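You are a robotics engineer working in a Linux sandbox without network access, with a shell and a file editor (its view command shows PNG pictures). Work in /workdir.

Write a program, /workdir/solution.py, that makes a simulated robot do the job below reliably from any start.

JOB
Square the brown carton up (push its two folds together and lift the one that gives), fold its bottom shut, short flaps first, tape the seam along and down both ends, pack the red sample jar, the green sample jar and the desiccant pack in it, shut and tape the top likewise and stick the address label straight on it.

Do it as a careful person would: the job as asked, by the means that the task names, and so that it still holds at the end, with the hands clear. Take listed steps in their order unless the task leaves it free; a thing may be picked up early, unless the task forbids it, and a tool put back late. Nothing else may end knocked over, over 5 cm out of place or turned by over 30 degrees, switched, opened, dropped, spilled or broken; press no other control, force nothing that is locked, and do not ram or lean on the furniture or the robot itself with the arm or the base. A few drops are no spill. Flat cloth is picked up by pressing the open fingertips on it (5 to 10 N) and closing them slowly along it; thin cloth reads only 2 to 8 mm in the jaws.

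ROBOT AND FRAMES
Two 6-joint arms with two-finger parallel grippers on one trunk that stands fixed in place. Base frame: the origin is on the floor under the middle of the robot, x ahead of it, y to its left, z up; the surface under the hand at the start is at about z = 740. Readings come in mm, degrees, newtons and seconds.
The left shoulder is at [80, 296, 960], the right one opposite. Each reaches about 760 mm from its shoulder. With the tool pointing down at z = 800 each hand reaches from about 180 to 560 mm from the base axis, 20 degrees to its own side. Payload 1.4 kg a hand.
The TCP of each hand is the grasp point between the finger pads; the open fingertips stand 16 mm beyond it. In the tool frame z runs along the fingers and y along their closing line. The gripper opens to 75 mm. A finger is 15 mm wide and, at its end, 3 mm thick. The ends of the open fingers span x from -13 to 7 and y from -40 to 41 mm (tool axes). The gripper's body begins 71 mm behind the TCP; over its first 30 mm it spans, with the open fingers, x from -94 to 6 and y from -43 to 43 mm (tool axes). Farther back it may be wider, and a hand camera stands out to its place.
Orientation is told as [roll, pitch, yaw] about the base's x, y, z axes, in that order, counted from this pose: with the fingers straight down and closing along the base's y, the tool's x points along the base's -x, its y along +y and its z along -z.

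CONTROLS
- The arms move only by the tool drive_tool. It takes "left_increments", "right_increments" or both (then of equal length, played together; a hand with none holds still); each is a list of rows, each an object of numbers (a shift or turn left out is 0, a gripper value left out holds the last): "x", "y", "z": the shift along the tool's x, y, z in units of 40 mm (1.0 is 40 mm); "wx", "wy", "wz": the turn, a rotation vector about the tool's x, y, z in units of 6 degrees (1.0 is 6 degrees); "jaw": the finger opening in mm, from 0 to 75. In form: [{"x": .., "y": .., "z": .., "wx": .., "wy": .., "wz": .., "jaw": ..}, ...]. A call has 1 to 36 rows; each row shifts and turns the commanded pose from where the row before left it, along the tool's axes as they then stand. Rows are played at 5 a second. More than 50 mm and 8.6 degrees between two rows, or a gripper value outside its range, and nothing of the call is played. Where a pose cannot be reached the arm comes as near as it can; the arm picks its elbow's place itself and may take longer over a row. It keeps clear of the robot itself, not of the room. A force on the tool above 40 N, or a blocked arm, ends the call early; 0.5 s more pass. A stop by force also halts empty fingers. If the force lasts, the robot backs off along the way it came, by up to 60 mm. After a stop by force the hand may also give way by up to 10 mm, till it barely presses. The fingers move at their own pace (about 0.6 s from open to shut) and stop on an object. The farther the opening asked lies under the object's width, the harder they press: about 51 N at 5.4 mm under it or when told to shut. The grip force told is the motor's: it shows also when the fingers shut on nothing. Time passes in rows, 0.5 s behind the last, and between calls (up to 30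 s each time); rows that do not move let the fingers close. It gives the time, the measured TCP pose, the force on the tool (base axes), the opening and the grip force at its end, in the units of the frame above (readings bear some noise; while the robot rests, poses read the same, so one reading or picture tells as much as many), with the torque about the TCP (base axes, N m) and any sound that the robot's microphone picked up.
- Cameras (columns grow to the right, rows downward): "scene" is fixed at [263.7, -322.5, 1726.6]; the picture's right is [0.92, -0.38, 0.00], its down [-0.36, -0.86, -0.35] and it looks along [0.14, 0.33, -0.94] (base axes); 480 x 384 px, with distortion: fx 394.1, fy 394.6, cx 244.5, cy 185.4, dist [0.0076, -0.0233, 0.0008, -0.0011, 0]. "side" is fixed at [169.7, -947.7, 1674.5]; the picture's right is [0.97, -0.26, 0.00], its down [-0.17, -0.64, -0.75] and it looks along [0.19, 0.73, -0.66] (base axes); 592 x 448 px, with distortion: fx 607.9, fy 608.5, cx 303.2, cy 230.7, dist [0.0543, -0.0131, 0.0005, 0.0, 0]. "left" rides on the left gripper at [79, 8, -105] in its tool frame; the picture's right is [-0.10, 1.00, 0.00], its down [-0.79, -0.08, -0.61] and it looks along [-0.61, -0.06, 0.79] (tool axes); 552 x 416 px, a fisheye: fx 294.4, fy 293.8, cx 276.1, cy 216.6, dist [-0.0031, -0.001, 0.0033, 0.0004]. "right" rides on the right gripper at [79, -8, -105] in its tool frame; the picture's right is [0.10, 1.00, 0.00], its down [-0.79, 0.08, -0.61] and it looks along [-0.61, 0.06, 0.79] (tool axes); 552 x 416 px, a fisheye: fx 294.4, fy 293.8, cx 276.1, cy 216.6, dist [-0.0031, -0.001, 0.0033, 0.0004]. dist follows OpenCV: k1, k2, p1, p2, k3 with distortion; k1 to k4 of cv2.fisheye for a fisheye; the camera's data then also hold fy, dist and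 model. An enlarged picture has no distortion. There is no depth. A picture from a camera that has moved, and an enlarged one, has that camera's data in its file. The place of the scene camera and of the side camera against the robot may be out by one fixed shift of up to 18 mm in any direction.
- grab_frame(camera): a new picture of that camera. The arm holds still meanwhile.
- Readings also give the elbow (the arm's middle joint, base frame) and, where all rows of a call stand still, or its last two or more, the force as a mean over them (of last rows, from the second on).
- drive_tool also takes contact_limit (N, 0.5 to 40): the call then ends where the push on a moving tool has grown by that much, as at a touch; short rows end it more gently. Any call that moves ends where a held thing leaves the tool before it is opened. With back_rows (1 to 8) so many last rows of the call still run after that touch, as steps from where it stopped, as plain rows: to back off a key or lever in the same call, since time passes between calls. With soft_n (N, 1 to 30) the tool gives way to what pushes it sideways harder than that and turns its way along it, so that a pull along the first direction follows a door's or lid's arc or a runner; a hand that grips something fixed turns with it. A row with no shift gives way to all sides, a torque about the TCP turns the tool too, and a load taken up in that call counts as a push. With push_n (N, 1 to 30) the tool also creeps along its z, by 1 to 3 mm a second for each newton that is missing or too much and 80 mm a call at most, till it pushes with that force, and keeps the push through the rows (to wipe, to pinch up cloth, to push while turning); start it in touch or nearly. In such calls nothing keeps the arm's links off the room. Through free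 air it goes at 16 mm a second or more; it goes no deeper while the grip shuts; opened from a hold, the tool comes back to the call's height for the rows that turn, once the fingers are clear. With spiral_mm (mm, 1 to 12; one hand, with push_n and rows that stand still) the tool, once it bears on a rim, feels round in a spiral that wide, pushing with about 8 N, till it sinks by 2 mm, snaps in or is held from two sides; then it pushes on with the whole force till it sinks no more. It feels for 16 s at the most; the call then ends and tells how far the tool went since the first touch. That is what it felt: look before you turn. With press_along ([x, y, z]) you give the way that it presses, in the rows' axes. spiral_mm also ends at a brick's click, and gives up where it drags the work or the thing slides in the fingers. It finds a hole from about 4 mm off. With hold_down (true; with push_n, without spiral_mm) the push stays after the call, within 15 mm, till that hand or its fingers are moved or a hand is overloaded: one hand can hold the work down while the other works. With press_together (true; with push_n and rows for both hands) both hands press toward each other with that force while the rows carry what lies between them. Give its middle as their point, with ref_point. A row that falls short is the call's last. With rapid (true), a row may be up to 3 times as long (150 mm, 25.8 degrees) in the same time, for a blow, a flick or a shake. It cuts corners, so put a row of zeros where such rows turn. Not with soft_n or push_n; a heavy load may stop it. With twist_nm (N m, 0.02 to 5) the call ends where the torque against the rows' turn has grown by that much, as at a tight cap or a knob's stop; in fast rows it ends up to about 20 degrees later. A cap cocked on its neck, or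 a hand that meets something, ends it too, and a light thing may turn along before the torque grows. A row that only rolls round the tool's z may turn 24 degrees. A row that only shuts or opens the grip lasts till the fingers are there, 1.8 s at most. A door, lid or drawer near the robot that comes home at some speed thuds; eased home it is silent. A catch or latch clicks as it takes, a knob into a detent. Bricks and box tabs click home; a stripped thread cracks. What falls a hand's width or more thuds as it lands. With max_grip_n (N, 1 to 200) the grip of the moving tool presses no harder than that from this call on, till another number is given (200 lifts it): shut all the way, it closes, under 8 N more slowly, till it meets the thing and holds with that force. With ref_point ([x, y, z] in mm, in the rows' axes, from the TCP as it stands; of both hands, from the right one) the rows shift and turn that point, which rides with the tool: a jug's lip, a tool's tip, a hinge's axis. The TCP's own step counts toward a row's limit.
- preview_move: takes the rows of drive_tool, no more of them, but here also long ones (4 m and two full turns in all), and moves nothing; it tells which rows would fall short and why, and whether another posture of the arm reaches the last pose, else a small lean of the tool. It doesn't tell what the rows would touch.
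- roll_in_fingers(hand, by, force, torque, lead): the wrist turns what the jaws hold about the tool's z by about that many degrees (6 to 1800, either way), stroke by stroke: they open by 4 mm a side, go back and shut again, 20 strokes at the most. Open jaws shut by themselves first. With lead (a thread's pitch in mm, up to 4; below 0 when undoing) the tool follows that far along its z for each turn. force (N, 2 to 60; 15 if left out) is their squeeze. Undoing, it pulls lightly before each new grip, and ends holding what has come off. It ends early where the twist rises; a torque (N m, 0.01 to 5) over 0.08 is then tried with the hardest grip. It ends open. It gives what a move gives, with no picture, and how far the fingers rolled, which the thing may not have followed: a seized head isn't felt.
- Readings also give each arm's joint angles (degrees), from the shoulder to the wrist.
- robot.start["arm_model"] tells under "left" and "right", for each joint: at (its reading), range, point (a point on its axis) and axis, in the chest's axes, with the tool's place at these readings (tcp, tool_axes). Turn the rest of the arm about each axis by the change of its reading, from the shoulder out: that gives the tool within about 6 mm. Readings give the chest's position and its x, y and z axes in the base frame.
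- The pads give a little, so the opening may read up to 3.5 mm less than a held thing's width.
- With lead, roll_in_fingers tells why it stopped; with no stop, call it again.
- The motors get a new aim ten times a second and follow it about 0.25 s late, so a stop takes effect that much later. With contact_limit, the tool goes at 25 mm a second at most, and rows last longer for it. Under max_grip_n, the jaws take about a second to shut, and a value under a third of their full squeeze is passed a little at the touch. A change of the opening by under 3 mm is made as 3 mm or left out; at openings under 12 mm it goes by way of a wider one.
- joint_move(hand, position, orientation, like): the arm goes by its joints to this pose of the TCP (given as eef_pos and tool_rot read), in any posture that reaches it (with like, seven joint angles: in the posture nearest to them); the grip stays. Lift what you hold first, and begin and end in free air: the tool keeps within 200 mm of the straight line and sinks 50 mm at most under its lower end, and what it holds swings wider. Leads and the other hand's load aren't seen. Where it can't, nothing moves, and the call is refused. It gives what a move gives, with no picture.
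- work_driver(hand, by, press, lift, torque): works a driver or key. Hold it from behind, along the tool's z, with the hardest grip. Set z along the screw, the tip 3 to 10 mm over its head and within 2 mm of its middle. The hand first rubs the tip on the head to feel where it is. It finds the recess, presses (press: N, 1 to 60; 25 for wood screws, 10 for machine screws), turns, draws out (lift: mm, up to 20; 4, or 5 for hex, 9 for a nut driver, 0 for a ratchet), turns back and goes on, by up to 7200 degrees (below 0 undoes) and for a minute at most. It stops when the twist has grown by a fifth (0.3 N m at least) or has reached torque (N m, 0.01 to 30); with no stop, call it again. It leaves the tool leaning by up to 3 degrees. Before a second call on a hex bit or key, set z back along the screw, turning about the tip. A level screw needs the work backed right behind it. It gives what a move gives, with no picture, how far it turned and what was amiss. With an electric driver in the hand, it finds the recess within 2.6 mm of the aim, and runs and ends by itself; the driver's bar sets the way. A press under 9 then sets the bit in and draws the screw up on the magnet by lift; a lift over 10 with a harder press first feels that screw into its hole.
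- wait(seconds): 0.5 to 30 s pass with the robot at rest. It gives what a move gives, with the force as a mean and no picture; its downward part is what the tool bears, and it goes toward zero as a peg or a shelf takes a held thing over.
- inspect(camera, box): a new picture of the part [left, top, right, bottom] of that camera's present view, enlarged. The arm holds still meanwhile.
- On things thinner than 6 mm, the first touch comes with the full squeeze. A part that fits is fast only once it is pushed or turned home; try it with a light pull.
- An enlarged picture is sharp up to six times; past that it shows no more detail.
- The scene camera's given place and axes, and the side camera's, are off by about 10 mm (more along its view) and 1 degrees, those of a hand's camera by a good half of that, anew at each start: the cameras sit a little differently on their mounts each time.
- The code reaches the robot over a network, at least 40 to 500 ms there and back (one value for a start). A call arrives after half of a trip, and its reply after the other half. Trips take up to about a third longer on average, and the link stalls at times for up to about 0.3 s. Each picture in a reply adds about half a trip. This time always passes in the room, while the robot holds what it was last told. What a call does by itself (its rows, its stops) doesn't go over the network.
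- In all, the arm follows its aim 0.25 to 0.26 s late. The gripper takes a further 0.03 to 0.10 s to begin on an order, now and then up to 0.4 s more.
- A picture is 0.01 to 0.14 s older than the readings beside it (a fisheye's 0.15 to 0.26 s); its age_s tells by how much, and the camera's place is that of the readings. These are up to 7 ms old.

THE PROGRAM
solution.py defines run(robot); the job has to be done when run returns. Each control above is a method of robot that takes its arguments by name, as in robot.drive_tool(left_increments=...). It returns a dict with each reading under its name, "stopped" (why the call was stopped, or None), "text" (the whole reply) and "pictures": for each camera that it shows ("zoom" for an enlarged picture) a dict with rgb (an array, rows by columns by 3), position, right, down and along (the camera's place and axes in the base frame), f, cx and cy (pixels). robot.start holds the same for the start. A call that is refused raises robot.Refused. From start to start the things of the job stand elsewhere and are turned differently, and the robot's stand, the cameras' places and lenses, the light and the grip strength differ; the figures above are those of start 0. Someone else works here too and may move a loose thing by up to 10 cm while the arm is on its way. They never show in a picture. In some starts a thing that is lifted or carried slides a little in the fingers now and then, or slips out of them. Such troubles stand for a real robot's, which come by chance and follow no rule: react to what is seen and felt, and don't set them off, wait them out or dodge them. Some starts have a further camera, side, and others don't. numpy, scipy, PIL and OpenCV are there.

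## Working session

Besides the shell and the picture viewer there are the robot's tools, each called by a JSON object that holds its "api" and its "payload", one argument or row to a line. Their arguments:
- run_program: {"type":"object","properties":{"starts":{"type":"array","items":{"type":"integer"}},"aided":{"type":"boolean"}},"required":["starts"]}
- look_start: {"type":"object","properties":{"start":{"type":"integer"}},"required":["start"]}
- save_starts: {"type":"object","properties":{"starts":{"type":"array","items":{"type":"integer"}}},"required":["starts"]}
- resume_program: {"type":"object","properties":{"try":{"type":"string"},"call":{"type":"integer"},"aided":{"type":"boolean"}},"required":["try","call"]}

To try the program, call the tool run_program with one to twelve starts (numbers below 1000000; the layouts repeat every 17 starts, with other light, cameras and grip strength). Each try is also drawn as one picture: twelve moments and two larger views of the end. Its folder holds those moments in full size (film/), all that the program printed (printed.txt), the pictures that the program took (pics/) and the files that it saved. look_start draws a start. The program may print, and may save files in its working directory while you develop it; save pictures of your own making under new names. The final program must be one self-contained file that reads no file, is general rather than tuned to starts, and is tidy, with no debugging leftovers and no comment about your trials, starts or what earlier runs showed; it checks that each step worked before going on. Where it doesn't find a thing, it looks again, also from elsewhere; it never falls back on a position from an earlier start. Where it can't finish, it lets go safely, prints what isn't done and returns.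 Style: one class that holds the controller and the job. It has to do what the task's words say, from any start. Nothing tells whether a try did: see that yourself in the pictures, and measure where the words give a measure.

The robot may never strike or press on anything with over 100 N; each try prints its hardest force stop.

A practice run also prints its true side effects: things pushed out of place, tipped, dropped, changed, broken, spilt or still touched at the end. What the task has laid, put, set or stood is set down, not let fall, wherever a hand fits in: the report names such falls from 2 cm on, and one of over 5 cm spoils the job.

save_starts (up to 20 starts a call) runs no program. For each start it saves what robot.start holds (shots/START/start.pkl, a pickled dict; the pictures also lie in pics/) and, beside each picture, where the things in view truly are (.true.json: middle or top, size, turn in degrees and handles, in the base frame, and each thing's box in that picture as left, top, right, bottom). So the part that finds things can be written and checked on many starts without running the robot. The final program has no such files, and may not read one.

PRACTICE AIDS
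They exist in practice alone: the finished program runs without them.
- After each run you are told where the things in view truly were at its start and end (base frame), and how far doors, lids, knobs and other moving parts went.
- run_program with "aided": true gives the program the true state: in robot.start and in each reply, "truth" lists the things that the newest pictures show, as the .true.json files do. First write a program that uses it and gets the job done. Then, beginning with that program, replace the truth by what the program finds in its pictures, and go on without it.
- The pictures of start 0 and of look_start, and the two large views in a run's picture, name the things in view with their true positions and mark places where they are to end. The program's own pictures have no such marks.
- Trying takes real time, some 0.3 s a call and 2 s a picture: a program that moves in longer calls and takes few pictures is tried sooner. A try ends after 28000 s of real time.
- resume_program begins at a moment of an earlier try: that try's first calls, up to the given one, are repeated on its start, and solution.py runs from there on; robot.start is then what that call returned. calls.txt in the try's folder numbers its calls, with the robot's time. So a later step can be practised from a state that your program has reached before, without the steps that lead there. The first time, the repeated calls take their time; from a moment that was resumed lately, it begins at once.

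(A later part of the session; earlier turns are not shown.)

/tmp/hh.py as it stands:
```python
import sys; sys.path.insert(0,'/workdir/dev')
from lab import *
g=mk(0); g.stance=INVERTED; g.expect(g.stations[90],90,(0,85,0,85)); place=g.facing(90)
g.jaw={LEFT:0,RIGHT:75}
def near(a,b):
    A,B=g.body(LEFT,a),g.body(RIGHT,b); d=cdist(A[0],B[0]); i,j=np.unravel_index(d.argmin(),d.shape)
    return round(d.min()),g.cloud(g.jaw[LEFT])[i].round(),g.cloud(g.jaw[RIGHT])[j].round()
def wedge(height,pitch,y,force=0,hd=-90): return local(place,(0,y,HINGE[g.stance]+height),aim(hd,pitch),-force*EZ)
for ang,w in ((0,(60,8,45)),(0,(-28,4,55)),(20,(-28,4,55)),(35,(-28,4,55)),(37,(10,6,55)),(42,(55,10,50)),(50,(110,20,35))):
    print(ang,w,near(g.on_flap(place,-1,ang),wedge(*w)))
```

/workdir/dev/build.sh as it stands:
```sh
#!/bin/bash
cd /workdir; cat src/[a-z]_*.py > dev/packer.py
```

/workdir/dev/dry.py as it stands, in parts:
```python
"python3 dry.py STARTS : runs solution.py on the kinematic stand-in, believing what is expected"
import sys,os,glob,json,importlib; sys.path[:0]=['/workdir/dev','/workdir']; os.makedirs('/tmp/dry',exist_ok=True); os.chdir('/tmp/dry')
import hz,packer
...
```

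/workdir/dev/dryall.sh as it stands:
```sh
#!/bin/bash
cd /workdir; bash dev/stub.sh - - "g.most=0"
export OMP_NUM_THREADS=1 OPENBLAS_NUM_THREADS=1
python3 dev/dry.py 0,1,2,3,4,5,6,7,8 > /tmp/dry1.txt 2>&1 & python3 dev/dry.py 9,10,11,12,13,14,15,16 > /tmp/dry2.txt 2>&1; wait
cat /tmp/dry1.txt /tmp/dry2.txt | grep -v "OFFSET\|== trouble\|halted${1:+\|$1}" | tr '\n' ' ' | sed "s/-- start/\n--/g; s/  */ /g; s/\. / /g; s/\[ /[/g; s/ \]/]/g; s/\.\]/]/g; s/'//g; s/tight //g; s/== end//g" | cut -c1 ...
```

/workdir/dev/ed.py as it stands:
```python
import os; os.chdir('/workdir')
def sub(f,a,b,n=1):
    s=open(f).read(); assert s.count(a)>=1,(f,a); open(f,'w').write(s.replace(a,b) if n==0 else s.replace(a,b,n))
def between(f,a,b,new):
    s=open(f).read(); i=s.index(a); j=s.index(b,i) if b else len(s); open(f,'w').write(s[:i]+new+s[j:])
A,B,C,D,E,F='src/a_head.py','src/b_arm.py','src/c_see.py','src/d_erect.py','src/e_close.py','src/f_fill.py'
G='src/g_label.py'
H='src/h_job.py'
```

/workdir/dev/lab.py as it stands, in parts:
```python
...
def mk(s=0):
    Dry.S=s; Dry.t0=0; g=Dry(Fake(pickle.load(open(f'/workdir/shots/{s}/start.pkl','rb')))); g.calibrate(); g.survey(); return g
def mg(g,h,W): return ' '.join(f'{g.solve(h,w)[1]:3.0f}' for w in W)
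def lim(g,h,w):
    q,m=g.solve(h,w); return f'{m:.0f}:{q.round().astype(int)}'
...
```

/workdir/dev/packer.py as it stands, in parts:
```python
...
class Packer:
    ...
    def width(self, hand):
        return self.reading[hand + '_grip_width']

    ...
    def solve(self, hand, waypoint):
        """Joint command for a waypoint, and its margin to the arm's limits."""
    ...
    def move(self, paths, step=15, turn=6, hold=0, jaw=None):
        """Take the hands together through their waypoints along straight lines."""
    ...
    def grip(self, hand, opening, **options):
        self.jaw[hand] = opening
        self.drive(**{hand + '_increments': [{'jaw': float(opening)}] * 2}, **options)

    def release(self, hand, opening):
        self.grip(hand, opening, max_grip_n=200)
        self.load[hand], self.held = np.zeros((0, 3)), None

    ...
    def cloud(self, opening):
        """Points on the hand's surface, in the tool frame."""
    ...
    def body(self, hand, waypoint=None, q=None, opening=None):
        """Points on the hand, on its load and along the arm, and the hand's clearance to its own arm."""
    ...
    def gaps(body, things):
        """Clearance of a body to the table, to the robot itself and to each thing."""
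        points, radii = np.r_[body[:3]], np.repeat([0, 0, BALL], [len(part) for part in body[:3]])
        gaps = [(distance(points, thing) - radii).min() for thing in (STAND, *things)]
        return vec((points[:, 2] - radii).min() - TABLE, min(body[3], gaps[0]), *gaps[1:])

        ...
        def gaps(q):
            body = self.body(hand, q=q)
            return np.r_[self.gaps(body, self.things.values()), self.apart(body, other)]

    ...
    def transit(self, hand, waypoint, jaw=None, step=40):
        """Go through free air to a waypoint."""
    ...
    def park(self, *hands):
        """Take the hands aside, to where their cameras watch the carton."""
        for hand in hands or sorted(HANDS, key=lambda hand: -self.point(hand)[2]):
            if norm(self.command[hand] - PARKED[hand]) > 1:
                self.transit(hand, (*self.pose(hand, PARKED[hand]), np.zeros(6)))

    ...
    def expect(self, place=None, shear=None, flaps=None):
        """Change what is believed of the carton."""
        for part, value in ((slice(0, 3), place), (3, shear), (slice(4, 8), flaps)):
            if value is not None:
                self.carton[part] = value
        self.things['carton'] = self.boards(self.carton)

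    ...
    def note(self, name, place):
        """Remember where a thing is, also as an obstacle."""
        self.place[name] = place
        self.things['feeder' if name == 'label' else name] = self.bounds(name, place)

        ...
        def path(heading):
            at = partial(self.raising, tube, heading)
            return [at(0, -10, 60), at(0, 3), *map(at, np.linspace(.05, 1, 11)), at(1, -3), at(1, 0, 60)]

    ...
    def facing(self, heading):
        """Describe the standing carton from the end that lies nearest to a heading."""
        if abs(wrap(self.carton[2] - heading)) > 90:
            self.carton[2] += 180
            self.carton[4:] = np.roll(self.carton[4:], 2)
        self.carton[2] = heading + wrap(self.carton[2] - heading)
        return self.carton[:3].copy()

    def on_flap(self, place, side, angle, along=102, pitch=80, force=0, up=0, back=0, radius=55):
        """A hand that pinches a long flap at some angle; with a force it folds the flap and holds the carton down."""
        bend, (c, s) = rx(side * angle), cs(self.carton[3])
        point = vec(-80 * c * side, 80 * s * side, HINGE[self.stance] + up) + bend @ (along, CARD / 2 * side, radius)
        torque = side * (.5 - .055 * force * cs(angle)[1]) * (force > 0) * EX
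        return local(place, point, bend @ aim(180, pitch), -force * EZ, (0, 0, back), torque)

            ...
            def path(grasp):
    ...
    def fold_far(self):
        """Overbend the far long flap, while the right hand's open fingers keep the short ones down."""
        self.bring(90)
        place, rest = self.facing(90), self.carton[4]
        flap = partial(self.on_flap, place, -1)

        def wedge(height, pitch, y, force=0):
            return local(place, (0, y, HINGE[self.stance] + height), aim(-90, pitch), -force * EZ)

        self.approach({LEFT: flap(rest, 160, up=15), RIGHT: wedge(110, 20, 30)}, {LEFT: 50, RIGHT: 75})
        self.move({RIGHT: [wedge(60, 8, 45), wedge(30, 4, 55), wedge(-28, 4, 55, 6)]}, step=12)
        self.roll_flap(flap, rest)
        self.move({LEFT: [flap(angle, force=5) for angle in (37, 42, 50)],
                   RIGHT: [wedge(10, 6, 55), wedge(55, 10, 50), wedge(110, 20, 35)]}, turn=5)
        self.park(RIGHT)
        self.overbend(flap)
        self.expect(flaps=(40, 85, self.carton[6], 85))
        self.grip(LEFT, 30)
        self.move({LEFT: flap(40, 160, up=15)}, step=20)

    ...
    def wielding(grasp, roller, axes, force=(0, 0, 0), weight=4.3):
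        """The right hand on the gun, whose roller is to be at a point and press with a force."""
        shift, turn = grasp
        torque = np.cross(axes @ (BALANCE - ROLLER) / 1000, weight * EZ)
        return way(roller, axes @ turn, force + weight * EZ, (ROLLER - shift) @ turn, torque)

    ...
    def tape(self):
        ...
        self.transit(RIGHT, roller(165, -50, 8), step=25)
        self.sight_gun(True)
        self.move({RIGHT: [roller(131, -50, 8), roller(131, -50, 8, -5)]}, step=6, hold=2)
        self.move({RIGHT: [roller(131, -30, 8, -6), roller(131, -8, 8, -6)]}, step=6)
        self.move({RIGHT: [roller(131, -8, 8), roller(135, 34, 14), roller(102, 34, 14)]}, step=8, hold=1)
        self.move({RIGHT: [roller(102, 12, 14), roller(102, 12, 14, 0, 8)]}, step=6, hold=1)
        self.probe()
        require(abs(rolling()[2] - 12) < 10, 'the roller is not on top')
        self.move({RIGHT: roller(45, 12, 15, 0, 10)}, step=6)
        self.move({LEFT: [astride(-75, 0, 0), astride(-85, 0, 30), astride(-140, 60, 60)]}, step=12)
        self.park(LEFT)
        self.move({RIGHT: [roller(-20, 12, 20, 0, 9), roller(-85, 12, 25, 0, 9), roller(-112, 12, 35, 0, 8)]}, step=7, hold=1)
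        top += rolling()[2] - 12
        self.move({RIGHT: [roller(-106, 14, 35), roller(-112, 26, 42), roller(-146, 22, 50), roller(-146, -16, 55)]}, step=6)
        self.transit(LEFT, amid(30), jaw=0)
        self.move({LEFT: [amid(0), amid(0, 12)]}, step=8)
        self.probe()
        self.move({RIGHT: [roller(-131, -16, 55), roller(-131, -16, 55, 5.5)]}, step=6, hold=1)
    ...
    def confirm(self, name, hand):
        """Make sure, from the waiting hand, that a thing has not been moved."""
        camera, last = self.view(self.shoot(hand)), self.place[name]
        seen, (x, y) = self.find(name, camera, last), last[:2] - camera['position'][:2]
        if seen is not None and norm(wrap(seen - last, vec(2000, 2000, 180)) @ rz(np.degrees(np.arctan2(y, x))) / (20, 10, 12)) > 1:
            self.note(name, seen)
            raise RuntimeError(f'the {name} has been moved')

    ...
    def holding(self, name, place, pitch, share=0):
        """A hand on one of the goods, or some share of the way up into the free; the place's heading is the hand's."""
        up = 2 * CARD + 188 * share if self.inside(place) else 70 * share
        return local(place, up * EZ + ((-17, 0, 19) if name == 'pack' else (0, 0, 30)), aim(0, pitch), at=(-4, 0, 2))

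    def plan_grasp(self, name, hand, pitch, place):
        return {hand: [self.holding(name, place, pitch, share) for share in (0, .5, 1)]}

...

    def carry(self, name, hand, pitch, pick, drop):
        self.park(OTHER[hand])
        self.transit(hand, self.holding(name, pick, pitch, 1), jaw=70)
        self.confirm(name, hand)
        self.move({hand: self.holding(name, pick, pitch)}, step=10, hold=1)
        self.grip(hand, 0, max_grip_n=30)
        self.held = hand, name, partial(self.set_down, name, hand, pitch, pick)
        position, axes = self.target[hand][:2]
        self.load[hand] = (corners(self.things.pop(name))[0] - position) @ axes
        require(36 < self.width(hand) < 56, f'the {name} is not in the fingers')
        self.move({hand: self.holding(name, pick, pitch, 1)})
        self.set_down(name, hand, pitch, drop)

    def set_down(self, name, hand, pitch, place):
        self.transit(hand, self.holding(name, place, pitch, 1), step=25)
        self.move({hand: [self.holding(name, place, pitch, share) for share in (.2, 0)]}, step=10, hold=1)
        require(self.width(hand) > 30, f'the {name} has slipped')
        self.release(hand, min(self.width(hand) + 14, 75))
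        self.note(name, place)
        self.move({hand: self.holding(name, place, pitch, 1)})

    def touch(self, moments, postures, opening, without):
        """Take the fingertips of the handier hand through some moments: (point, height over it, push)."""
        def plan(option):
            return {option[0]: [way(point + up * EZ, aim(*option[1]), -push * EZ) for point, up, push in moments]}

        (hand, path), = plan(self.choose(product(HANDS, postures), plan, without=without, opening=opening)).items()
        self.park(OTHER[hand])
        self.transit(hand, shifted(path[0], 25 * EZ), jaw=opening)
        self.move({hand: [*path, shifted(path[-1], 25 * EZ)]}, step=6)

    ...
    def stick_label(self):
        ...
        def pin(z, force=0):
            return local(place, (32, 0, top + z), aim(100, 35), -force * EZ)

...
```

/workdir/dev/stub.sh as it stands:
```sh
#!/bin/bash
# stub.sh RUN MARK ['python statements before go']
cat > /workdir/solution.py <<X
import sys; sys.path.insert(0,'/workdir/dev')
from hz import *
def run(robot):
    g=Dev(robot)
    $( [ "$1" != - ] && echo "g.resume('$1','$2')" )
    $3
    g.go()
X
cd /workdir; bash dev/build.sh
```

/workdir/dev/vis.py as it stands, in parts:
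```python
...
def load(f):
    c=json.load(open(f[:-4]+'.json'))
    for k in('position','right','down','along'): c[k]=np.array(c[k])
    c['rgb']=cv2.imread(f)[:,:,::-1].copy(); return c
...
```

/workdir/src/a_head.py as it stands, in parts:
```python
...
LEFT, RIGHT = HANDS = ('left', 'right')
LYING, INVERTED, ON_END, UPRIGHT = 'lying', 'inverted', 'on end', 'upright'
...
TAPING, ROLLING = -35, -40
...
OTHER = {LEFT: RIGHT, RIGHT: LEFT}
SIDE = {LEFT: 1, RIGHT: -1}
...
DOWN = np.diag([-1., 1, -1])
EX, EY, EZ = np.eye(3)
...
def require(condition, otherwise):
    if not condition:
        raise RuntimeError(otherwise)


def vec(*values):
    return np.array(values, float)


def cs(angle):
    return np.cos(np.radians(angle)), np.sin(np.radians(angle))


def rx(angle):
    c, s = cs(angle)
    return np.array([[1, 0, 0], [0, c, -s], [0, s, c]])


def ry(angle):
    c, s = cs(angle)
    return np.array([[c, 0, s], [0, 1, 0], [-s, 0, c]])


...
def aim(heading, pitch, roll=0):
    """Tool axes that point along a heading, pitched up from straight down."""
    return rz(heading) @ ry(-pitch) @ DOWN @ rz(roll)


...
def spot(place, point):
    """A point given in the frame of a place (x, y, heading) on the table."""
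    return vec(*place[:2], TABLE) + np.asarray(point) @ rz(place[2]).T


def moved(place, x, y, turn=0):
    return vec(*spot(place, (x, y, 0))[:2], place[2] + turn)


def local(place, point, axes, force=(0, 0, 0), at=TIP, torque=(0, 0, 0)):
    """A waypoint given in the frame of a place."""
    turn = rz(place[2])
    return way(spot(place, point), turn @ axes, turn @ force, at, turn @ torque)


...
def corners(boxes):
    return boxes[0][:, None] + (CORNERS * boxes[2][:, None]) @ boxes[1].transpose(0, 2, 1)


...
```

```bash
cd /workdir; cat >> /tmp/hh.py <<'E'
print()
for hd in (-78,-102):
    print(hd,near(g.on_flap(place,-1,35),wedge(-28,4,55,hd=hd)),lim(g,RIGHT,wedge(-28,4,55,6,hd=hd)),lim(g,RIGHT,wedge(110,20,30,hd=hd)))
g.expect(g.stations[TAPING],90,[90]*4); place=g.facing(TAPING); top=HINGE[g.stance]+CARD; turn=rz(place[2]); g.grasp=REVERSED; g.jaw={LEFT:45,RIGHT:0}
def roller(x, z, lean, push=0, weight=0): return g.wielding(g.grasp, spot(place, (x, 0, top + z)), turn @ rx(90) @ rz(lean - 90), turn @ (push, 0, -weight))
def astride(x, y, z, force=0): return local(place, (x, y, top + z), aim(0, 32 + z / 12), -force * EZ)
def cmdnear(a,b):
    Q=g.solve(LEFT,a)[0],g.solve(RIGHT,b)[0]; A,B=g.body(LEFT,q=Q[0]),g.body(RIGHT,q=Q[1]); d=cdist(A[0],B[0]); i,j=np.unravel_index(d.argmin(),d.shape)
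    return round(d.min()),g.cloud(g.jaw[LEFT])[i].round(),g.cloud(g.jaw[RIGHT])[j].round(), round(cdist(A[0],B[2]).min()),round(cdist(A[2],B[0]).min())
for a in ((-75,0,0,14),(-75,0,0),(-85,0,30),(-140,60,60)):
    for r in ((45,12,15,0,10),(55,12,15,0,10),(45,12,12,0,10)): print(a,r,near(astride(*a),roller(*r))[0],cmdnear(astride(*a),roller(*r)))
g.stance=UPRIGHT; place, top = moved(g.facing(TAPING), 0, -38), HINGE[UPRIGHT] + CARD; g.jaw={LEFT:12,RIGHT:0}
for roll in (90,-90):
  for hd in (100,110): 
    print(roll,hd,cmdnear(local(place, (-38, 0, top + 18), aim(0, 70, roll)),local(place, (32, 0, top), aim(hd, 35), -8 * EZ)),lim(g,RIGHT,local(place, (32, 0, top), aim(hd, 35), -8 * EZ)))
E
python3 /tmp/hh.py | tail -n +8
```

```text
-78 (20, array([-18.,  -5.,   6.]), array([-100.,   62.,  -58.])) 25:[22 28 87 62 91 10] 14:[22 17 69 74 93  9]
-102 (42, array([-8., -3., 16.]), array([-80.,  62., -58.])) 25:[20 27 88 62 93 32] 10:[ 23  19  65  78 101  33]
(-75, 0, 0, 14) (45, 12, 15, 0, 10) 84 (121, array([ -77.,    0., -170.]), array([  2.,  19., -18.]), 235, 141)
(-75, 0, 0, 14) (55, 12, 15, 0, 10) 88 (129, array([ -77.,    0., -170.]), array([  2.,  25., -32.]), 241, 150)
(-75, 0, 0, 14) (45, 12, 12, 0, 10) 92 (133, array([ -77.,    0., -170.]), array([  2.,  25., -32.]), 246, 156)
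(-75, 0, 0) (45, 12, 15, 0, 10) 84 (57, array([ -94.,  -48., -101.]), array([  6.,  48., -71.]), 177, 122)
(-75, 0, 0) (55, 12, 15, 0, 10) 88 (61, array([ -94.,  -48., -101.]), array([  6.,  48., -71.]), 181, 130)
(-75, 0, 0) (45, 12, 12, 0, 10) 92 (66, array([ -94.,  -48., -101.]), array([  6.,  48., -71.]), 186, 136)
(-85, 0, 30) (45, 12, 15, 0, 10) 69 (47, array([-100.,  -48.,  -58.]), array([  2.,  25., -32.]), 161, 129)
(-85, 0, 30) (55, 12, 15, 0, 10) 76 (55, array([-100.,  -48.,  -58.]), array([  2.,  25., -32.]), 166, 138)
(-85, 0, 30) (45, 12, 12, 0, 10) 79 (61, array([-100.,  -48.,  -58.]), array([  2.,  25., -32.]), 171, 144)
(-140, 60, 60) (45, 12, 15, 0, 10) 117 (100, array([-100.,  -48.,  -45.]), array([-30.,  19., -18.]), 214, 199)
(-140, 60, 60) (55, 12, 15, 0, 10) 126 (109, array([-100.,  -48.,  -45.]), array([-32.,  25., -32.]), 219, 208)
(-140, 60, 60) (45, 12, 12, 0, 10) 127 (113, array([-100.,  -48.,  -45.]), array([-15.,  25., -32.]), 224, 214)
90 100 (32, array([-8.,  8., 16.]), array([-50.,  25., -32.]), 144, 186) 57:[  9  24 110  31  64 -51]
90 110 (35, array([-8.,  8., 16.]), array([-67.,  25., -32.]), 154, 186) 49:[  8  28 104  39  61 -63]
-90 100 (32, array([ 2., -8., 16.]), array([-50.,  25., -32.]), 159, 186) 57:[  9  24 110  31  64 -51]
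-90 110 (35, array([ 2., -8., 16.]), array([-67.,  25., -32.]), 166, 187) 49:[  8  28 104  39  61 -63]
```

```bash
cd /workdir; python3 - <<'E'
import sys; sys.path.insert(0,'/workdir/dev')
from ed import *
sub(E,"aim(-90, pitch), -force * EZ)","aim(-98, pitch), -force * EZ)")
sub(E,"roller(45, 12, 15, 0, 10)","roller(52, 12, 15, 0, 10)")
sub(E,"astride(-85, 0, 30)","astride(-92, 0, 28)")
sub(G,"(32, 0, top + z), aim(100, 35)","(36, 0, top + z), aim(108, 35)")
E
J=1 bash dev/dryall.sh " drag\| carry [rgp]\| gun"
```

```text
-- 0 roll_flap 1308 {HH: -1} roll_flap 1310 {HH: -12} fold_far 1329 {HH: -6} roll_quarter 1545 {r:reach: 3} set_down 1612 {r:reach: 0} roll_flap 1308 {HH: 0} roll_flap 1310 {HH: -5} fold_far 1329 {HH: -1} fold_pair 1299 {HH: 4} The carton is packed, taped and labelled  call 306 t=977 cpu=32 
-- 1 #176 TROUBLE the right hand cannot reach [488 -122 966] pack:1665 carry:59 carry:1604 set_down:1607 transit:504  call 176 t=537 cpu=17 
-- 2 #3 TROUBLE no posture fits open_flat:1198 make_room:1092 ready_gun:1437 shift_gun:61 shift_gun:1409 choose:544 require:51  call 3 t=10 cpu=2 
-- 3 #142 TROUBLE no posture fits roll_quarter:1532 choose:544 require:51  call 142 t=438 cpu=17 
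-- 4 open_tube 1165 {l:pack: 1} roll_quarter 1545 {r:reach: 4} #176 TROUBLE the right hand cannot reach [488 -122 966] pack:1665 carry:59 carry:1604 set_down:1607 transit:504  call 176 t=533 cpu=18 
-- 5 #180 TROUBLE the right hand cannot reach [488 -122 966] pack:1665 carry:59 carry:1604 set_down:1607 transit:504  call 180 t=534 cpu=16 
-- 6 #185 TROUBLE the right hand cannot reach [488 -122 966] pack:1665 carry:59 carry:1604 set_down:1607 transit:504  call 185 t=552 cpu=19 
-- 7 touch 1622 {l:pack: 0, l:reach: 4} open_tube 1144 {l:pack: 4} open_tube 1153 {l:pack: 4} open_tube 1164 {l:pack: 0} open_tube 1165 {l:pack: -1} #147 TROUBLE no posture fits roll_quarter:1532 choose:544 require:51  call 147 t=444 cpu=12 
-- 8 #187 TROUBLE the right hand cannot reach [488 -122 966] pack:1665 carry:59 carry:1604 set_down:1607 transit:504  call 187 t=562 cpu=16 
-- 9 take_gun 1376 {r:reach: 4} tape 1466 {r:reach: 4} lay_gun 1403 {r:reach: 4} lay_gun 1406 {r:reach: 4} #140 TROUBLE no posture fits roll_quarter:1532 choose:544 require:51  call 140 t=430 cpu=15 
-- 10 roll_quarter 1545 {r:reach: 4} #177 TROUBLE the right hand cannot reach [488 -122 966] pack:1665 carry:59 carry:1604 set_down:1607 transit:504  call 177 t=539 cpu=27 
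-- 11 #185 TROUBLE the right hand cannot reach [488 -122 966] pack:1665 carry:59 carry:1604 set_down:1607 transit:504  call 185 t=545 cpu=16 
-- 12 #148 TROUBLE no posture fits roll_quarter:1532 choose:544 require:51  call 148 t=465 cpu=18 
-- 13 #22 TROUBLE there is no free spot for the pack open_flat:1198 make_room:1094 put_aside:1654  call 22 t=56 cpu=5 
-- 14 #178 TROUBLE the right hand cannot reach [488 -122 966] pack:1665 carry:59 carry:1604 set_down:1607 transit:504  call 178 t=533 cpu=16 
-- 15 #185 TROUBLE the right hand cannot reach [488 -122 966] pack:1665 carry:59 carry:1604 set_down:1607 transit:504  call 185 t=551 cpu=18 
-- 16 roll_quarter 1545 {r:reach: 3} set_down 1612 {r:reach: 0} The carton is packed, taped and labelled  call 331 t=1038 cpu=28 
```

```bash
cd /workdir; cat > /tmp/pk.py <<'E'
import sys; sys.path.insert(0,'/workdir/dev')
from lab import *
g=mk(0); g.stance=UPRIGHT
for st in ((455,-130,-35),(480,-115,-38),(511,-130,-35),(430,-150,-30)):
    g.expect(st,90,[0]*4)
    for name,opts in (('red',((72,45),(72,35))),('green',((15,10),(15,20),(15,25),(0,10),(0,20)))):
        for ahead,pitch in opts:
            p=moved(st,ahead,0); W=g.plan_grasp(name,RIGHT,pitch,p)[RIGHT]
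            print(st,name,ahead,pitch,[lim(g,RIGHT,w) for w in W[::2]],[round(g.gaps(g.body(RIGHT,w,opening=62),[g.things['carton']])[2]) for w in W])
for st in ((455,-160,90),(481,-160,90),(455,-230,90),(485,-140,90)):
    g.expect(st,90,[0]*4); p=moved(st,62,0); W=g.plan_grasp('pack',RIGHT,30,p)[RIGHT]
    print(st,[lim(g,RIGHT,w) for w in W[::2]],[round(g.gaps(g.body(RIGHT,w,opening=62),[g.things['carton']])[2]) for w in W])
E
python3 /tmp/pk.py
```

```text
(455, -130, -35) red 72 45 ['50:[ 25  41 103   9 128  51]', '43:[ 25  25  82  45 128  51]'] [8, 25, 48]
(455, -130, -35) red 72 35 ['59:[ 22  42  96  20 119  52]', '31:[ 22  30  71  57 119  52]'] [-1, 18, 47]
(455, -130, -35) green 15 10 ['45:[21 46 85 43 98 55]', '7:[21 39 53 81 98 55]'] [10, 19, 53]
(455, -130, -35) green 15 20 ['54:[ 24  42  93  34 107  57]', '16:[ 24  32  65  72 107  57]'] [3, 8, 53]
(455, -130, -35) green 15 25 ['59:[ 26  40  97  29 112  58]', '21:[ 26  29  70  67 112  58]'] [-1, -1, 53]
(455, -130, -35) green 0 10 ['46:[22 44 88 42 98 57]', '8:[22 36 58 80 98 57]'] [1, 25, 53]
(455, -130, -35) green 0 20 ['55:[ 26  40  95  33 107  59]', '17:[ 26  30  68  71 107  59]'] [0, 11, 53]
(480, -115, -38) red 72 45 ['49:[ 26  46  92  17 129  55]', '35:[ 26  33  70  53 129  55]'] [8, 25, 48]
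(480, -115, -38) red 72 35 ['58:[ 23  48  84  28 120  56]', '23:[ 23  39  57  65 120  56]'] [-1, 18, 47]
(480, -115, -38) green 15 10 ['39:[21 52 73 49 99 59]', '-4:[21 51 31 92 99 59]'] [10, 19, 53]
(480, -115, -38) green 15 20 ['48:[ 24  48  82  40 108  61]', '9:[ 24  41  49  79 108  61]'] [3, 8, 53]
(480, -115, -38) green 15 25 ['52:[ 26  46  85  36 112  62]', '14:[ 26  38  55  74 112  62]'] [-1, -1, 53]
(480, -115, -38) green 0 10 ['40:[23 50 76 48 99 60]', '-1:[23 47 39 89 99 60]'] [1, 25, 53]
(480, -115, -38) green 0 20 ['48:[ 26  46  84  40 108  63]', '10:[ 26  39  53  78 108  63]'] [0, 11, 53]
(511, -130, -35) red 72 45 ['51:[ 23  50  86  15 127  48]', '38:[ 23  37  63  50 127  48]'] [8, 25, 48]
(511, -130, -35) red 72 35 ['57:[ 20  52  77  28 118  49]', '19:[ 20  46  45  66 118  49]'] [-1, 18, 47]
(511, -130, -35) green 15 10 ['34:[18 58 61 54 98 53]', '-16:[18 61 14 98 98 53]'] [10, 19, 40]
(511, -130, -35) green 15 20 ['46:[ 21  52  73  42 107  54]', '4:[ 21  51  32  84 107  54]'] [3, 8, 53]
(511, -130, -35) green 15 25 ['51:[ 23  50  78  37 111  55]', '12:[ 23  44  44  76 111  55]'] [-1, -1, 53]
(511, -130, -35) green 0 10 ['36:[20 56 66 52 98 54]', '-11:[20 60 14 99 98 54]'] [1, 25, 47]
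(511, -130, -35) green 0 20 ['47:[ 23  50  77  41 107  56]', '7:[ 23  46  40  81 107  56]'] [0, 11, 53]
(430, -150, -30) red 72 45 ['53:[ 24  36 114  -1 125  44]', '50:[ 24  17  94  38 125  44]'] [8, 25, 48]
(430, -150, -30) red 72 35 ['61:[ 21  37 106  12 117  45]', '38:[ 21  22  83  50 117  45]'] [-1, 18, 47]
(430, -150, -30) green 15 10 ['51:[19 40 95 37 98 49]', '13:[19 30 68 75 98 49]'] [10, 19, 54]
(430, -150, -30) green 15 20 ['61:[ 23  36 104  27 106  51]', '23:[ 23  23  78  65 106  51]'] [3, 8, 53]
(430, -150, -30) green 15 25 ['66:[ 24  34 108  22 110  52]', '27:[ 24  20  83  61 110  52]'] [-1, -1, 53]
(430, -150, -30) green 0 10 ['52:[21 39 98 36 98 51]', '14:[21 28 71 74 98 51]'] [1, 25, 54]
(430, -150, -30) green 0 20 ['62:[ 24  34 106  26 106  53]', '23:[ 24  21  81  65 106  53]'] [0, 11, 53]
(455, -160, 90) ['50:[ 19  42  97  29  62 -68]', '22:[ 19  29  73  66  62 -68]'] [4, 11, 49]
(481, -160, 90) ['48:[ 18  47  88  34  62 -70]', '17:[ 18  36  63  71  62 -70]'] [4, 11, 49]
(455, -230, 90) ['39:[  9  40 100  33  60 -79]', '18:[  9  26  77  70  60 -79]'] [4, 11, 49]
(485, -140, 90) ['51:[ 20  48  85  35  62 -67]', '17:[ 20  38  58  71  62 -67]'] [4, 11, 49]
```

```bash
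cd /workdir; python3 - <<'E'
import sys; sys.path.insert(0,'/workdir/dev')
from ed import *
sub(F,"else (0, 0, 30)), aim(0, pitch), at=(-4, 0, 2))","else (0, 0, 30)), aim(0, max(pitch, up / 3.5 - 27)), at=(-4, 0, 2))")
sub(F,"for share in (0, .5, 1)]}","for share in (0, .25, .65, 1)]}")
between(F,"    def carry(","    def touch(",'''    def carry(self, name, hand, pitch, pick, drop):
        path = self.plan_grasp(name, hand, pitch, pick)[hand]
        self.park(OTHER[hand])
        self.transit(hand, path[-1], jaw=70)
        self.confirm(name, hand)
        self.move({hand: path[-2::-1]}, step=10, hold=1)
        self.grip(hand, 0, max_grip_n=30)
        self.held = hand, name, partial(self.set_down, name, hand, pitch, pick)
        self.load[hand] = (corners(self.things.pop(name))[0] - path[0][0]) @ path[0][1]
        require(36 < self.width(hand) < 56, f'the {name} is not in the fingers')
        self.move({hand: path[1:]})
        self.set_down(name, hand, pitch, drop)

    def set_down(self, name, hand, pitch, place):
        path = self.plan_grasp(name, hand, pitch, place)[hand]
        self.transit(hand, path[-1], step=25)
        self.move({hand: path[-2::-1]}, step=10, hold=1)
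        require(self.width(hand) > 30, f'the {name} has slipped')
        self.release(hand, min(self.width(hand) + 14, 75))
        self.note(name, place)
        self.move({hand: path[1:]})

''')
E
bash dev/build.sh
cat > /tmp/rq2.py <<'E'
import sys; sys.path.insert(0,'/workdir/dev')
from lab import *
for s in (3,7,9,12,13):
    g=mk(s); g.stance=INVERTED; g.jaw={LEFT:0,RIGHT:60}; print(s,g.place['label'])
    for R in ((540,-150),(540,-180),(540,-210)):
      start=g.stations[TAPING]; goal=moved((*R,-40),-14,0)
      def squeeze(posture, angle, up=0, force=8, out=0, weight=0):
            axes = {LEFT: aim(posture[0], posture[3], posture[1]), RIGHT: ry(posture[2] + angle) @ rx(90) @ DOWN @ ry(12.5)}
            place, height = start + (goal - start) * angle / 90, vec(117,118.4) @ cs(angle) + up
            return {hand: local(place, (0, side * (83.4 + out), height), axes[hand], (0, -side * force, weight), (-5, 0, 16)) for hand, side in SIDE.items()}
      o=[]
      for p in product((-45,-55,-38,-30),(-45,-75,-100,-120),(243,),(78,)):
        W=[squeeze(p,*m) for m in ((0, 15, 0, 30), (0,), (45,), (90, -3), (90, 15, 0, 30))]
        G=np.array([g.gaps(g.body(LEFT,w[LEFT]),[g.things['feeder'],g.things['placard']]) for w in W]).min(0)
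        r=min(g.solve(LEFT,w[LEFT])[1] for w in W)
        o.append((min(r,G[1:].min()/2,G[0]+18),p[:2],round(r),G.round()))
      o.sort(key=lambda x:-x[0]); print('  ',R,'right',max(round(min(g.solve(RIGHT,squeeze((0,0,b,78),*m)[RIGHT])[1] for m in ((0, 15, 0, 30), (0,), (45,), (90, -3), (90, 15, 0, 30)))) for b in (233,238,243,248,253)),*[x[1:] for x in o[:3]])
E
python3 /tmp/rq2.py
```

```text
3 [514. 126. -22.]
   (540, -150) right 10 ((-30, -75), 34, array([85., 58., 20., 45.])) ((-38, -75), 26, array([85., 58., 18., 32.])) ((-45, -75), 10, array([85., 58., 18., 21.]))
   (540, -180) right 6 ((-30, -75), 35, array([85., 58., 30., 45.])) ((-38, -75), 25, array([85., 58., 26., 32.])) ((-30, -45), 37, array([54., 58., 23., 66.]))
   (540, -210) right 4 ((-30, -45), 37, array([54., 58., 31., 66.])) ((-30, -75), 35, array([85., 58., 30., 45.])) ((-38, -75), 15, array([85., 58., 26., 32.]))
7 [577.  40.   0.]
   (540, -150) right 11 ((-38, -75), 26, array([85., 58., 11., 32.])) ((-45, -75), 10, array([85., 58., 11., 21.])) ((-30, -75), 34, array([85., 58., 11., 45.]))
   (540, -180) right 7 ((-30, -75), 37, array([85., 58., 11., 45.])) ((-38, -75), 25, array([85., 58., 11., 32.])) ((-30, -45), 38, array([54., 58., 11., 66.]))
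   (540, -210) right 6 ((-30, -45), 38, array([54., 58., 19., 66.])) ((-30, -75), 37, array([85., 58., 18., 45.])) ((-38, -75), 15, array([85., 58., 18., 32.]))
9 [582.  83.  16.]
   (540, -150) right 10 ((-30, -45), 35, array([54., 58., 17., 94.])) ((-30, -75), 34, array([85., 58., 16., 73.])) ((-38, -75), 26, array([85., 58., 11., 60.]))
   (540, -180) right 6 ((-30, -75), 35, array([85., 58., 23., 73.])) ((-30, -45), 37, array([54., 58., 21., 94.])) ((-38, -75), 25, array([85., 58., 19., 60.]))
   (540, -210) right 4 ((-30, -45), 37, array([54., 58., 32., 94.])) ((-30, -75), 35, array([85., 58., 29., 73.])) ((-38, -75), 15, array([85., 58., 26., 60.]))
12 [569.  68. -19.]
   (540, -150) right 10 ((-30, -75), 34, array([ 85.,  58.,  11., 115.])) ((-38, -75), 26, array([ 85.,  58.,  11., 102.])) ((-45, -75), 10, array([85., 58., 11., 91.]))
   (540, -180) right 7 ((-30, -75), 36, array([ 85.,  58.,  18., 115.])) ((-38, -75), 25, array([ 85.,  58.,  18., 102.])) ((-30, -45), 37, array([ 54.,  58.,   9., 136.]))
   (540, -210) right 4 ((-30, -75), 36, array([ 85.,  58.,  27., 115.])) ((-38, -75), 15, array([ 85.,  58.,  24., 102.])) ((-30, -45), 37, array([ 54.,  58.,  23., 136.]))
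13 [627.  40.   0.]
   (540, -150) right 12 ((-45, -45), 18, array([54., 58., 17., 85.])) ((-30, -45), 35, array([ 54.,  58.,  17., 108.])) ((-38, -45), 27, array([54., 58., 17., 96.]))
   (540, -180) right 9 ((-30, -45), 38, array([ 54.,  58.,  21., 108.])) ((-30, -75), 37, array([85., 58., 20., 87.])) ((-38, -45), 29, array([54., 58., 19., 96.]))
   (540, -210) right 7 ((-30, -45), 40, array([ 54.,  58.,  27., 108.])) ((-30, -75), 38, array([85., 58., 27., 87.])) ((-38, -45), 21, array([54., 58., 26., 96.]))
```

```bash
cd /workdir; cat > /tmp/rq3.py <<'E'
import sys; sys.path.insert(0,'/workdir/dev')
from lab import *
g=mk(0); P=g.cloud(0)
for p in product((-55,-45,-38,-30),(-45,-75,-100)):
    A=aim(p[0],78,p[1]); Q=(P-(-5,0,16))@A.T; far=P[:,2]<10
    print(p,'tip',Q[~far,1].min().round(1),'rest',[(z,Q[P[:,2]==z,1].min().round(1)) for z in (6,-6,-18,-32,-45,-58,-71)],'cam',Q[P[:,0]>60,1].min().round())
E
python3 /tmp/rq3.py
cat > /tmp/hh2.py <<'E'
import sys; sys.path.insert(0,'/workdir/dev')
from lab import *
g=mk(0); g.stance=INVERTED; g.expect(g.stations[90],90,(0,85,0,85)); place=g.facing(90)
g.jaw={LEFT:0,RIGHT:75}
def cmdnear(a,b):
    Q=g.solve(LEFT,a)[0],g.solve(RIGHT,b)[0]; A,B=g.body(LEFT,q=Q[0]),g.body(RIGHT,q=Q[1]); d=cdist(A[0],B[0]); i,j=np.unravel_index(d.argmin(),d.shape)
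    return round(d.min()),g.cloud(g.jaw[LEFT])[i].round(),g.cloud(g.jaw[RIGHT])[j].round()
def wedge(height,pitch,y,force=0,hd=-98): return local(place,(0,y,HINGE[g.stance]+height),aim(hd,pitch),-force*EZ)
for hd in (-90,-98,-105):
  for ang,f in ((0,0),(0,5),(20,5),(35,5)): print(hd,ang,f,cmdnear(g.on_flap(place,-1,ang,force=f),wedge(-28,4,55,6,hd)))
E
python3 /tmp/hh2.py
```

```text
(-55, -45) tip -3.6 rest [(6, np.float64(3.4)), (-6, np.float64(11.0)), (-18, np.float64(15.3)), (-32, np.float64(23.3)), (-45, np.float64(33.7)), (-58, np.float64(44.1)), (-71, np.float64(41.3))] cam 49.0
(-55, -75) tip -4.5 rest [(6, np.float64(2.9)), (-6, np.float64(11.3)), (-18, np.float64(17.7)), (-32, np.float64(27.1)), (-45, np.float64(37.5)), (-58, np.float64(47.9)), (-71, np.float64(49.1))] cam 31.0
(-55, -100) tip -4.4 rest [(6, np.float64(3.5)), (-6, np.float64(12.9)), (-18, np.float64(21.8)), (-32, np.float64(32.6)), (-45, np.float64(43.0)), (-58, np.float64(53.4)), (-71, np.float64(59.9))] cam 28.0
(-45, -45) tip -4.6 rest [(6, np.float64(1.1)), (-6, np.float64(7.2)), (-18, np.float64(9.3)), (-32, np.float64(15.3)), (-45, np.float64(24.3)), (-58, np.float64(33.3)), (-71, np.float64(26.8))] cam 24.0
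(-45, -75) tip -5.5 rest [(6, np.float64(0.8)), (-6, np.float64(7.9)), (-18, np.float64(12.8)), (-32, np.float64(20.6)), (-45, np.float64(29.6)), (-58, np.float64(38.5)), (-71, np.float64(37.5))] cam 5.0
(-45, -100) tip -5.1 rest [(6, np.float64(1.8)), (-6, np.float64(10.0)), (-18, np.float64(18.0)), (-32, np.float64(27.6)), (-45, np.float64(36.6)), (-58, np.float64(45.6)), (-71, np.float64(51.2))] cam 4.0
(-38, -45) tip -5.2 rest [(6, np.float64(-0.5)), (-6, np.float64(4.3)), (-18, np.float64(4.9)), (-32, np.float64(9.4)), (-45, np.float64(17.3)), (-58, np.float64(25.1)), (-71, np.float64(16.2))] cam 6.0
(-38, -75) tip -6.1 rest [(6, np.float64(-0.7)), (-6, np.float64(5.3)), (-18, np.float64(9.2)), (-32, np.float64(15.6)), (-45, np.float64(23.4)), (-58, np.float64(31.3)), (-71, np.float64(28.7))] cam -13.0
(-38, -100) tip -5.6 rest [(6, np.float64(0.4)), (-6, np.float64(7.6)), (-18, np.float64(14.7)), (-32, np.float64(23.0)), (-45, np.float64(30.9)), (-58, np.float64(38.7)), (-71, np.float64(43.1))] cam -13.0
(-30, -45) tip -5.8 rest [(6, np.float64(-2.3)), (-6, np.float64(1.0)), (-18, np.float64(-0.2)), (-32, np.float64(2.6)), (-45, np.float64(8.9)), (-58, np.float64(15.3)), (-71, np.float64(3.7))] cam -15.0
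(-30, -75) tip -6.6 rest [(6, np.float64(-2.4)), (-6, np.float64(2.3)), (-18, np.float64(4.8)), (-32, np.float64(9.7)), (-45, np.float64(16.1)), (-58, np.float64(22.4)), (-71, np.float64(18.1))] cam -34.0
(-30, -100) tip -6.2 rest [(6, np.float64(-1.4)), (-6, np.float64(4.2)), (-18, np.float64(9.6)), (-32, np.float64(16.2)), (-45, np.float64(22.5)), (-58, np.float64(28.9)), (-71, np.float64(30.7))] cam -34.0
-90 0 0 (53, array([ 2., -3., 16.]), array([-100.,   62.,  -58.]))
-90 0 5 (54, array([-8., -3., 16.]), array([-100.,   62.,  -45.]))
-90 20 5 (35, array([-8., -3., 16.]), array([-100.,   62.,  -45.]))
-90 35 5 (32, array([-8.,  0., 16.]), array([-100.,   62.,  -45.]))
-98 0 0 (55, array([ 2., -3., 16.]), array([-100.,   62.,  -58.]))
-98 0 5 (57, array([-8., -3., 16.]), array([-100.,   62.,  -58.]))
-98 20 5 (44, array([-8., -3., 16.]), array([-100.,   62.,  -45.]))
-98 35 5 (44, array([-8.,  3., 16.]), array([-100.,   62.,  -45.]))
-105 0 0 (62, array([ 2., -3., 16.]), array([-100.,   62.,  -58.]))
-105 0 5 (63, array([-8., -3., 16.]), array([-100.,   62.,  -58.]))
-105 20 5 (56, array([-8., -3., 16.]), array([-100.,   62.,  -45.]))
-105 35 5 (53, array([-8., -3., 16.]), array([-80.,  62., -45.]))
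```

```bash
cd /workdir; python3 - <<'E'
import sys; sys.path.insert(0,'/workdir/dev')
from ed import *
sub(E,"aim(-98, pitch), -force * EZ)","aim(heading, pitch), -force * EZ)")
sub(E,"        flap = partial(self.on_flap, place, -1)\n","        flap, heading = partial(self.on_flap, place, -1), -99 if self.tries[self.stance, 'fold_far'] < 2 else -108\n")
E
bash dev/build.sh
cat > /tmp/rq2.py <<'E'
import sys; sys.path.insert(0,'/workdir/dev')
import os; os.environ['J']='1'
from lab import *
for s in (3,7,9,12):
    g=mk(s); g.stance=INVERTED; g.jaw={LEFT:0,RIGHT:60}; print(s,g.place['label'],g.offset[LEFT])
    for start,goal,low,high in ((g.stations[TAPING],moved((540,-150,-40),-14,0),117,118.4),(moved((540,-150,-40),-44,0),g.stations[TAPING]+(25,15,-3),118.4,98)):
      def squeeze(posture, angle, up=0, force=8, out=0, weight=0):
            axes = {LEFT: aim(posture[0], posture[3], posture[1]), RIGHT: ry(posture[2] + angle) @ rx(90) @ DOWN @ ry(12.5)}
            place, height = start + (goal - start) * angle / 90, vec(low,high) @ cs(angle) + up
            return {hand: local(place, (0, side * (83.4 + out), height), axes[hand], (0, -side * force, weight), (-5, 0, 16)) for hand, side in SIDE.items()}
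      for p in ((-45,-45,243,78),(-45,-75,243,78),(-40,-55,243,78),(-40,-55,243,75),(-40,-55,243,82)):
        W=[squeeze(p,*m) for m in ((0, 15, 0, 30), (0,), (45,), (90, -3), (90, 15, 0, 30))]
        G=np.array([g.gaps(g.body(LEFT,w[LEFT]),[g.things['feeder'],g.things['placard']]) for w in W])
        print('  ',p,mg(g,LEFT,[w[LEFT] for w in W]),'feeder',G[:,2].round(),'placard',G[:,3].min().round(), g.solve(LEFT,W[3][LEFT])[0].round())
E
python3 /tmp/rq2.py
```

```text
3 [511.8 122.7 -23.9] [ 1.3  1.3 -0.8 -3.2  3.6 -3.5]
   (-45, -45, 243, 78)  26  23  20  17  18 feeder [  6.  17.  37. -14.  -2.] placard 43.0 [23. 69. 55. -4. 19. 26.]
   (-45, -75, 243, 78)  25  23  20  17  10 feeder [28. 21. 66. 18. 37.] placard 21.0 [23. 74. 49. -3. 19. 55.]
   (-40, -55, 243, 78)  31  28  24  21  25 feeder [30. 23. 53.  5.  9.] placard 40.0 [ 24.  66.  62. -13.  23.  40.]
   (-40, -55, 243, 75)  32  29  26  22  26 feeder [35. 29. 60.  6. 15.] placard 42.0 [24. 66. 60. -5. 24. 37.]
   (-40, -55, 243, 82)  30  27  23  20  23 feeder [25. 15. 44.  3.  4.] placard 38.0 [ 23.  68.  64. -24.  22.  46.]
   (-45, -45, 243, 78)  19  16  17  18  21 feeder [ -2. -11.  18. -13. -16.] placard 63.0 [ 22.  57.  85. -24.  20.  28.]
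   (-45, -75, 243, 78)  18  16  17  18  20 feeder [29. 14. 49. -3.  9.] placard 41.0 [ 22.  61.  82. -24.  20.  56.]
   (-40, -55, 243, 78)  24  20  21  22  26 feeder [ 9. -0. 36.  1. -2.] placard 61.0 [ 23.  57.  90. -32.  24.  41.]
   (-40, -55, 243, 75)  25  21  22  24  27 feeder [15.  8. 42.  1.  1.] placard 62.0 [ 23.  55.  89. -24.  26.  38.]
   (-40, -55, 243, 82)  22  19  20  21  24 feeder [ 0. -0. 25. -8. -3.] placard 59.0 [ 22.  59.  91. -42.  23.  47.]
7 [578.8  39.7   0. ] [ 1.8  0.7 -1.9  3.3  2.3  2.3]
   (-45, -45, 243, 78)  30  28  23  18  18 feeder [33. 20. 56. -1. -4.] placard 43.0 [ 23.  70.  56. -11.  20.  21.]
   (-45, -75, 243, 78)  30  27  22  18  10 feeder [30. 20. 60. 11. 29.] placard 21.0 [22. 75. 50. -9. 20. 49.]
   (-40, -55, 243, 78)  35  33  27  22  26 feeder [30. 27. 64.  6. 10.] placard 40.0 [ 23.  67.  64. -20.  24.  35.]
   (-40, -55, 243, 75)  37  34  28  24  27 feeder [35. 31. 69. 12. 15.] placard 42.0 [ 23.  66.  61. -12.  26.  31.]
   (-40, -55, 243, 82)  34  32  26  21  25 feeder [24. 20. 57.  1.  7.] placard 38.0 [ 23.  69.  66. -31.  23.  40.]
   (-45, -45, 243, 78)  20  17  20  22  25 feeder [11.  5. 42. -2. 16.] placard 63.0 [ 25.  60.  83. -32.  24.  24.]
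   (-45, -75, 243, 78)  20  17  19  22  24 feeder [29. 14. 47. -6.  7.] placard 41.0 [ 24.  64.  79. -31.  24.  53.]
   (-40, -55, 243, 78)  25  21  24  27  30 feeder [24. 18. 50. -8. 10.] placard 61.0 [ 25.  59.  87. -38.  29.  38.]
   (-40, -55, 243, 75)  26  23  25  28  31 feeder [31. 23. 55. -3. 15.] placard 62.0 [ 26.  58.  86. -31.  30.  34.]
   (-40, -55, 243, 82)  23  20  23  26  29 feeder [ 16.  11.  44. -10.   4.] placard 59.0 [ 25.  62.  88. -48.  28.  43.]
9 [582.5  87.1  17.5] [ 0.9  0.9 -2.  -4.1 -1.9  2.6]
   (-45, -45, 243, 78)  32  29  25  22  18 feeder [33. 30. 63. -1. -4.] placard 71.0 [24. 69. 56. -4. 24. 20.]
   (-45, -75, 243, 78)  31  28  25  22  10 feeder [31. 23. 61. 12. 29.] placard 49.0 [23. 74. 50. -2. 24. 49.]
   (-40, -55, 243, 78)  36  34  30  27  30 feeder [33. 34. 64. 16. 19.] placard 68.0 [ 24.  67.  64. -12.  29.  34.]
   (-40, -55, 243, 75)  38  35  31  28  27 feeder [38. 38. 69. 20. 22.] placard 70.0 [24. 66. 61. -4. 30. 30.]
   (-40, -55, 243, 82)  35  32  29  25  29 feeder [28. 30. 58. 11. 14.] placard 66.0 [ 24.  68.  66. -23.  27.  40.]
   (-45, -45, 243, 78)  25  21  22  23  26 feeder [ 7. 10. 46. -4. 16.] placard 92.0 [ 23.  58.  87. -24.  25.  21.]
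   (-45, -75, 243, 78)  24  21  22  23  26 feeder [29. 12. 47. -6.  7.] placard 69.0 [ 22.  62.  83. -23.  25.  50.]
   (-40, -55, 243, 78)  29  26  27  28  31 feeder [25. 16. 50.  1. 10.] placard 89.0 [ 23.  57.  91. -31.  30.  35.]
   (-40, -55, 243, 75)  31  27  28  29  33 feeder [31. 21. 55.  3. 15.] placard 91.0 [ 23.  55.  90. -23.  31.  32.]
   (-40, -55, 243, 82)  27  24  25  27  30 feeder [18. 10. 44. -3.  4.] placard 87.0 [ 23.  60.  92. -41.  29.  41.]
12 [564.4  72.1 -17.2] [ 0.3  1.2 -2.3  3.6 -3.3  2.3]
   (-45, -45, 243, 78)  33  30  27  24  18 feeder [ 33.  21.  39. -11.  -2.] placard 113.0 [ 24.  69.  56. -11.  26.  21.]
   (-45, -75, 243, 78)  32  30  26  22  10 feeder [26. 21. 62. 11. 29.] placard 91.0 [ 24.  74.  50. -10.  25.  49.]
   (-40, -55, 243, 78)  38  35  31  28  32 feeder [29. 23. 63.  8.  7.] placard 110.0 [ 25.  67.  64. -20.  30.  35.]
   (-40, -55, 243, 75)  39  36  32  29  27 feeder [34. 26. 69. 12. 13.] placard 112.0 [ 25.  66.  62. -12.  31.  31.]
   (-40, -55, 243, 82)  37  32  30  27  30 feeder [23. 15. 56. -1. -2.] placard 108.0 [ 24.  68.  66. -31.  29.  40.]
   (-45, -45, 243, 78)  26  23  24  25  28 feeder [-4.  2. 27. -2.  7.] placard 134.0 [ 23.  57.  87. -31.  27.  22.]
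   (-45, -75, 243, 78)  25  23  24  25  27 feeder [29. 14. 49. -5.  9.] placard 112.0 [ 23.  61.  83. -31.  27.  50.]
   (-40, -55, 243, 78)  31  27  28  29  33 feeder [15.  9. 47. -6. 12.] placard 131.0 [ 24.  57.  92. -39.  31.  36.]
   (-40, -55, 243, 75)  32  28  29  30  34 feeder [20. 15. 53. -1. 17.] placard 133.0 [ 24.  55.  90. -31.  32.  32.]
   (-40, -55, 243, 82)  29  26  27  28  31 feeder [12.  3. 39. -8.  6.] placard 129.0 [ 23.  59.  92. -49.  30.  41.]
```

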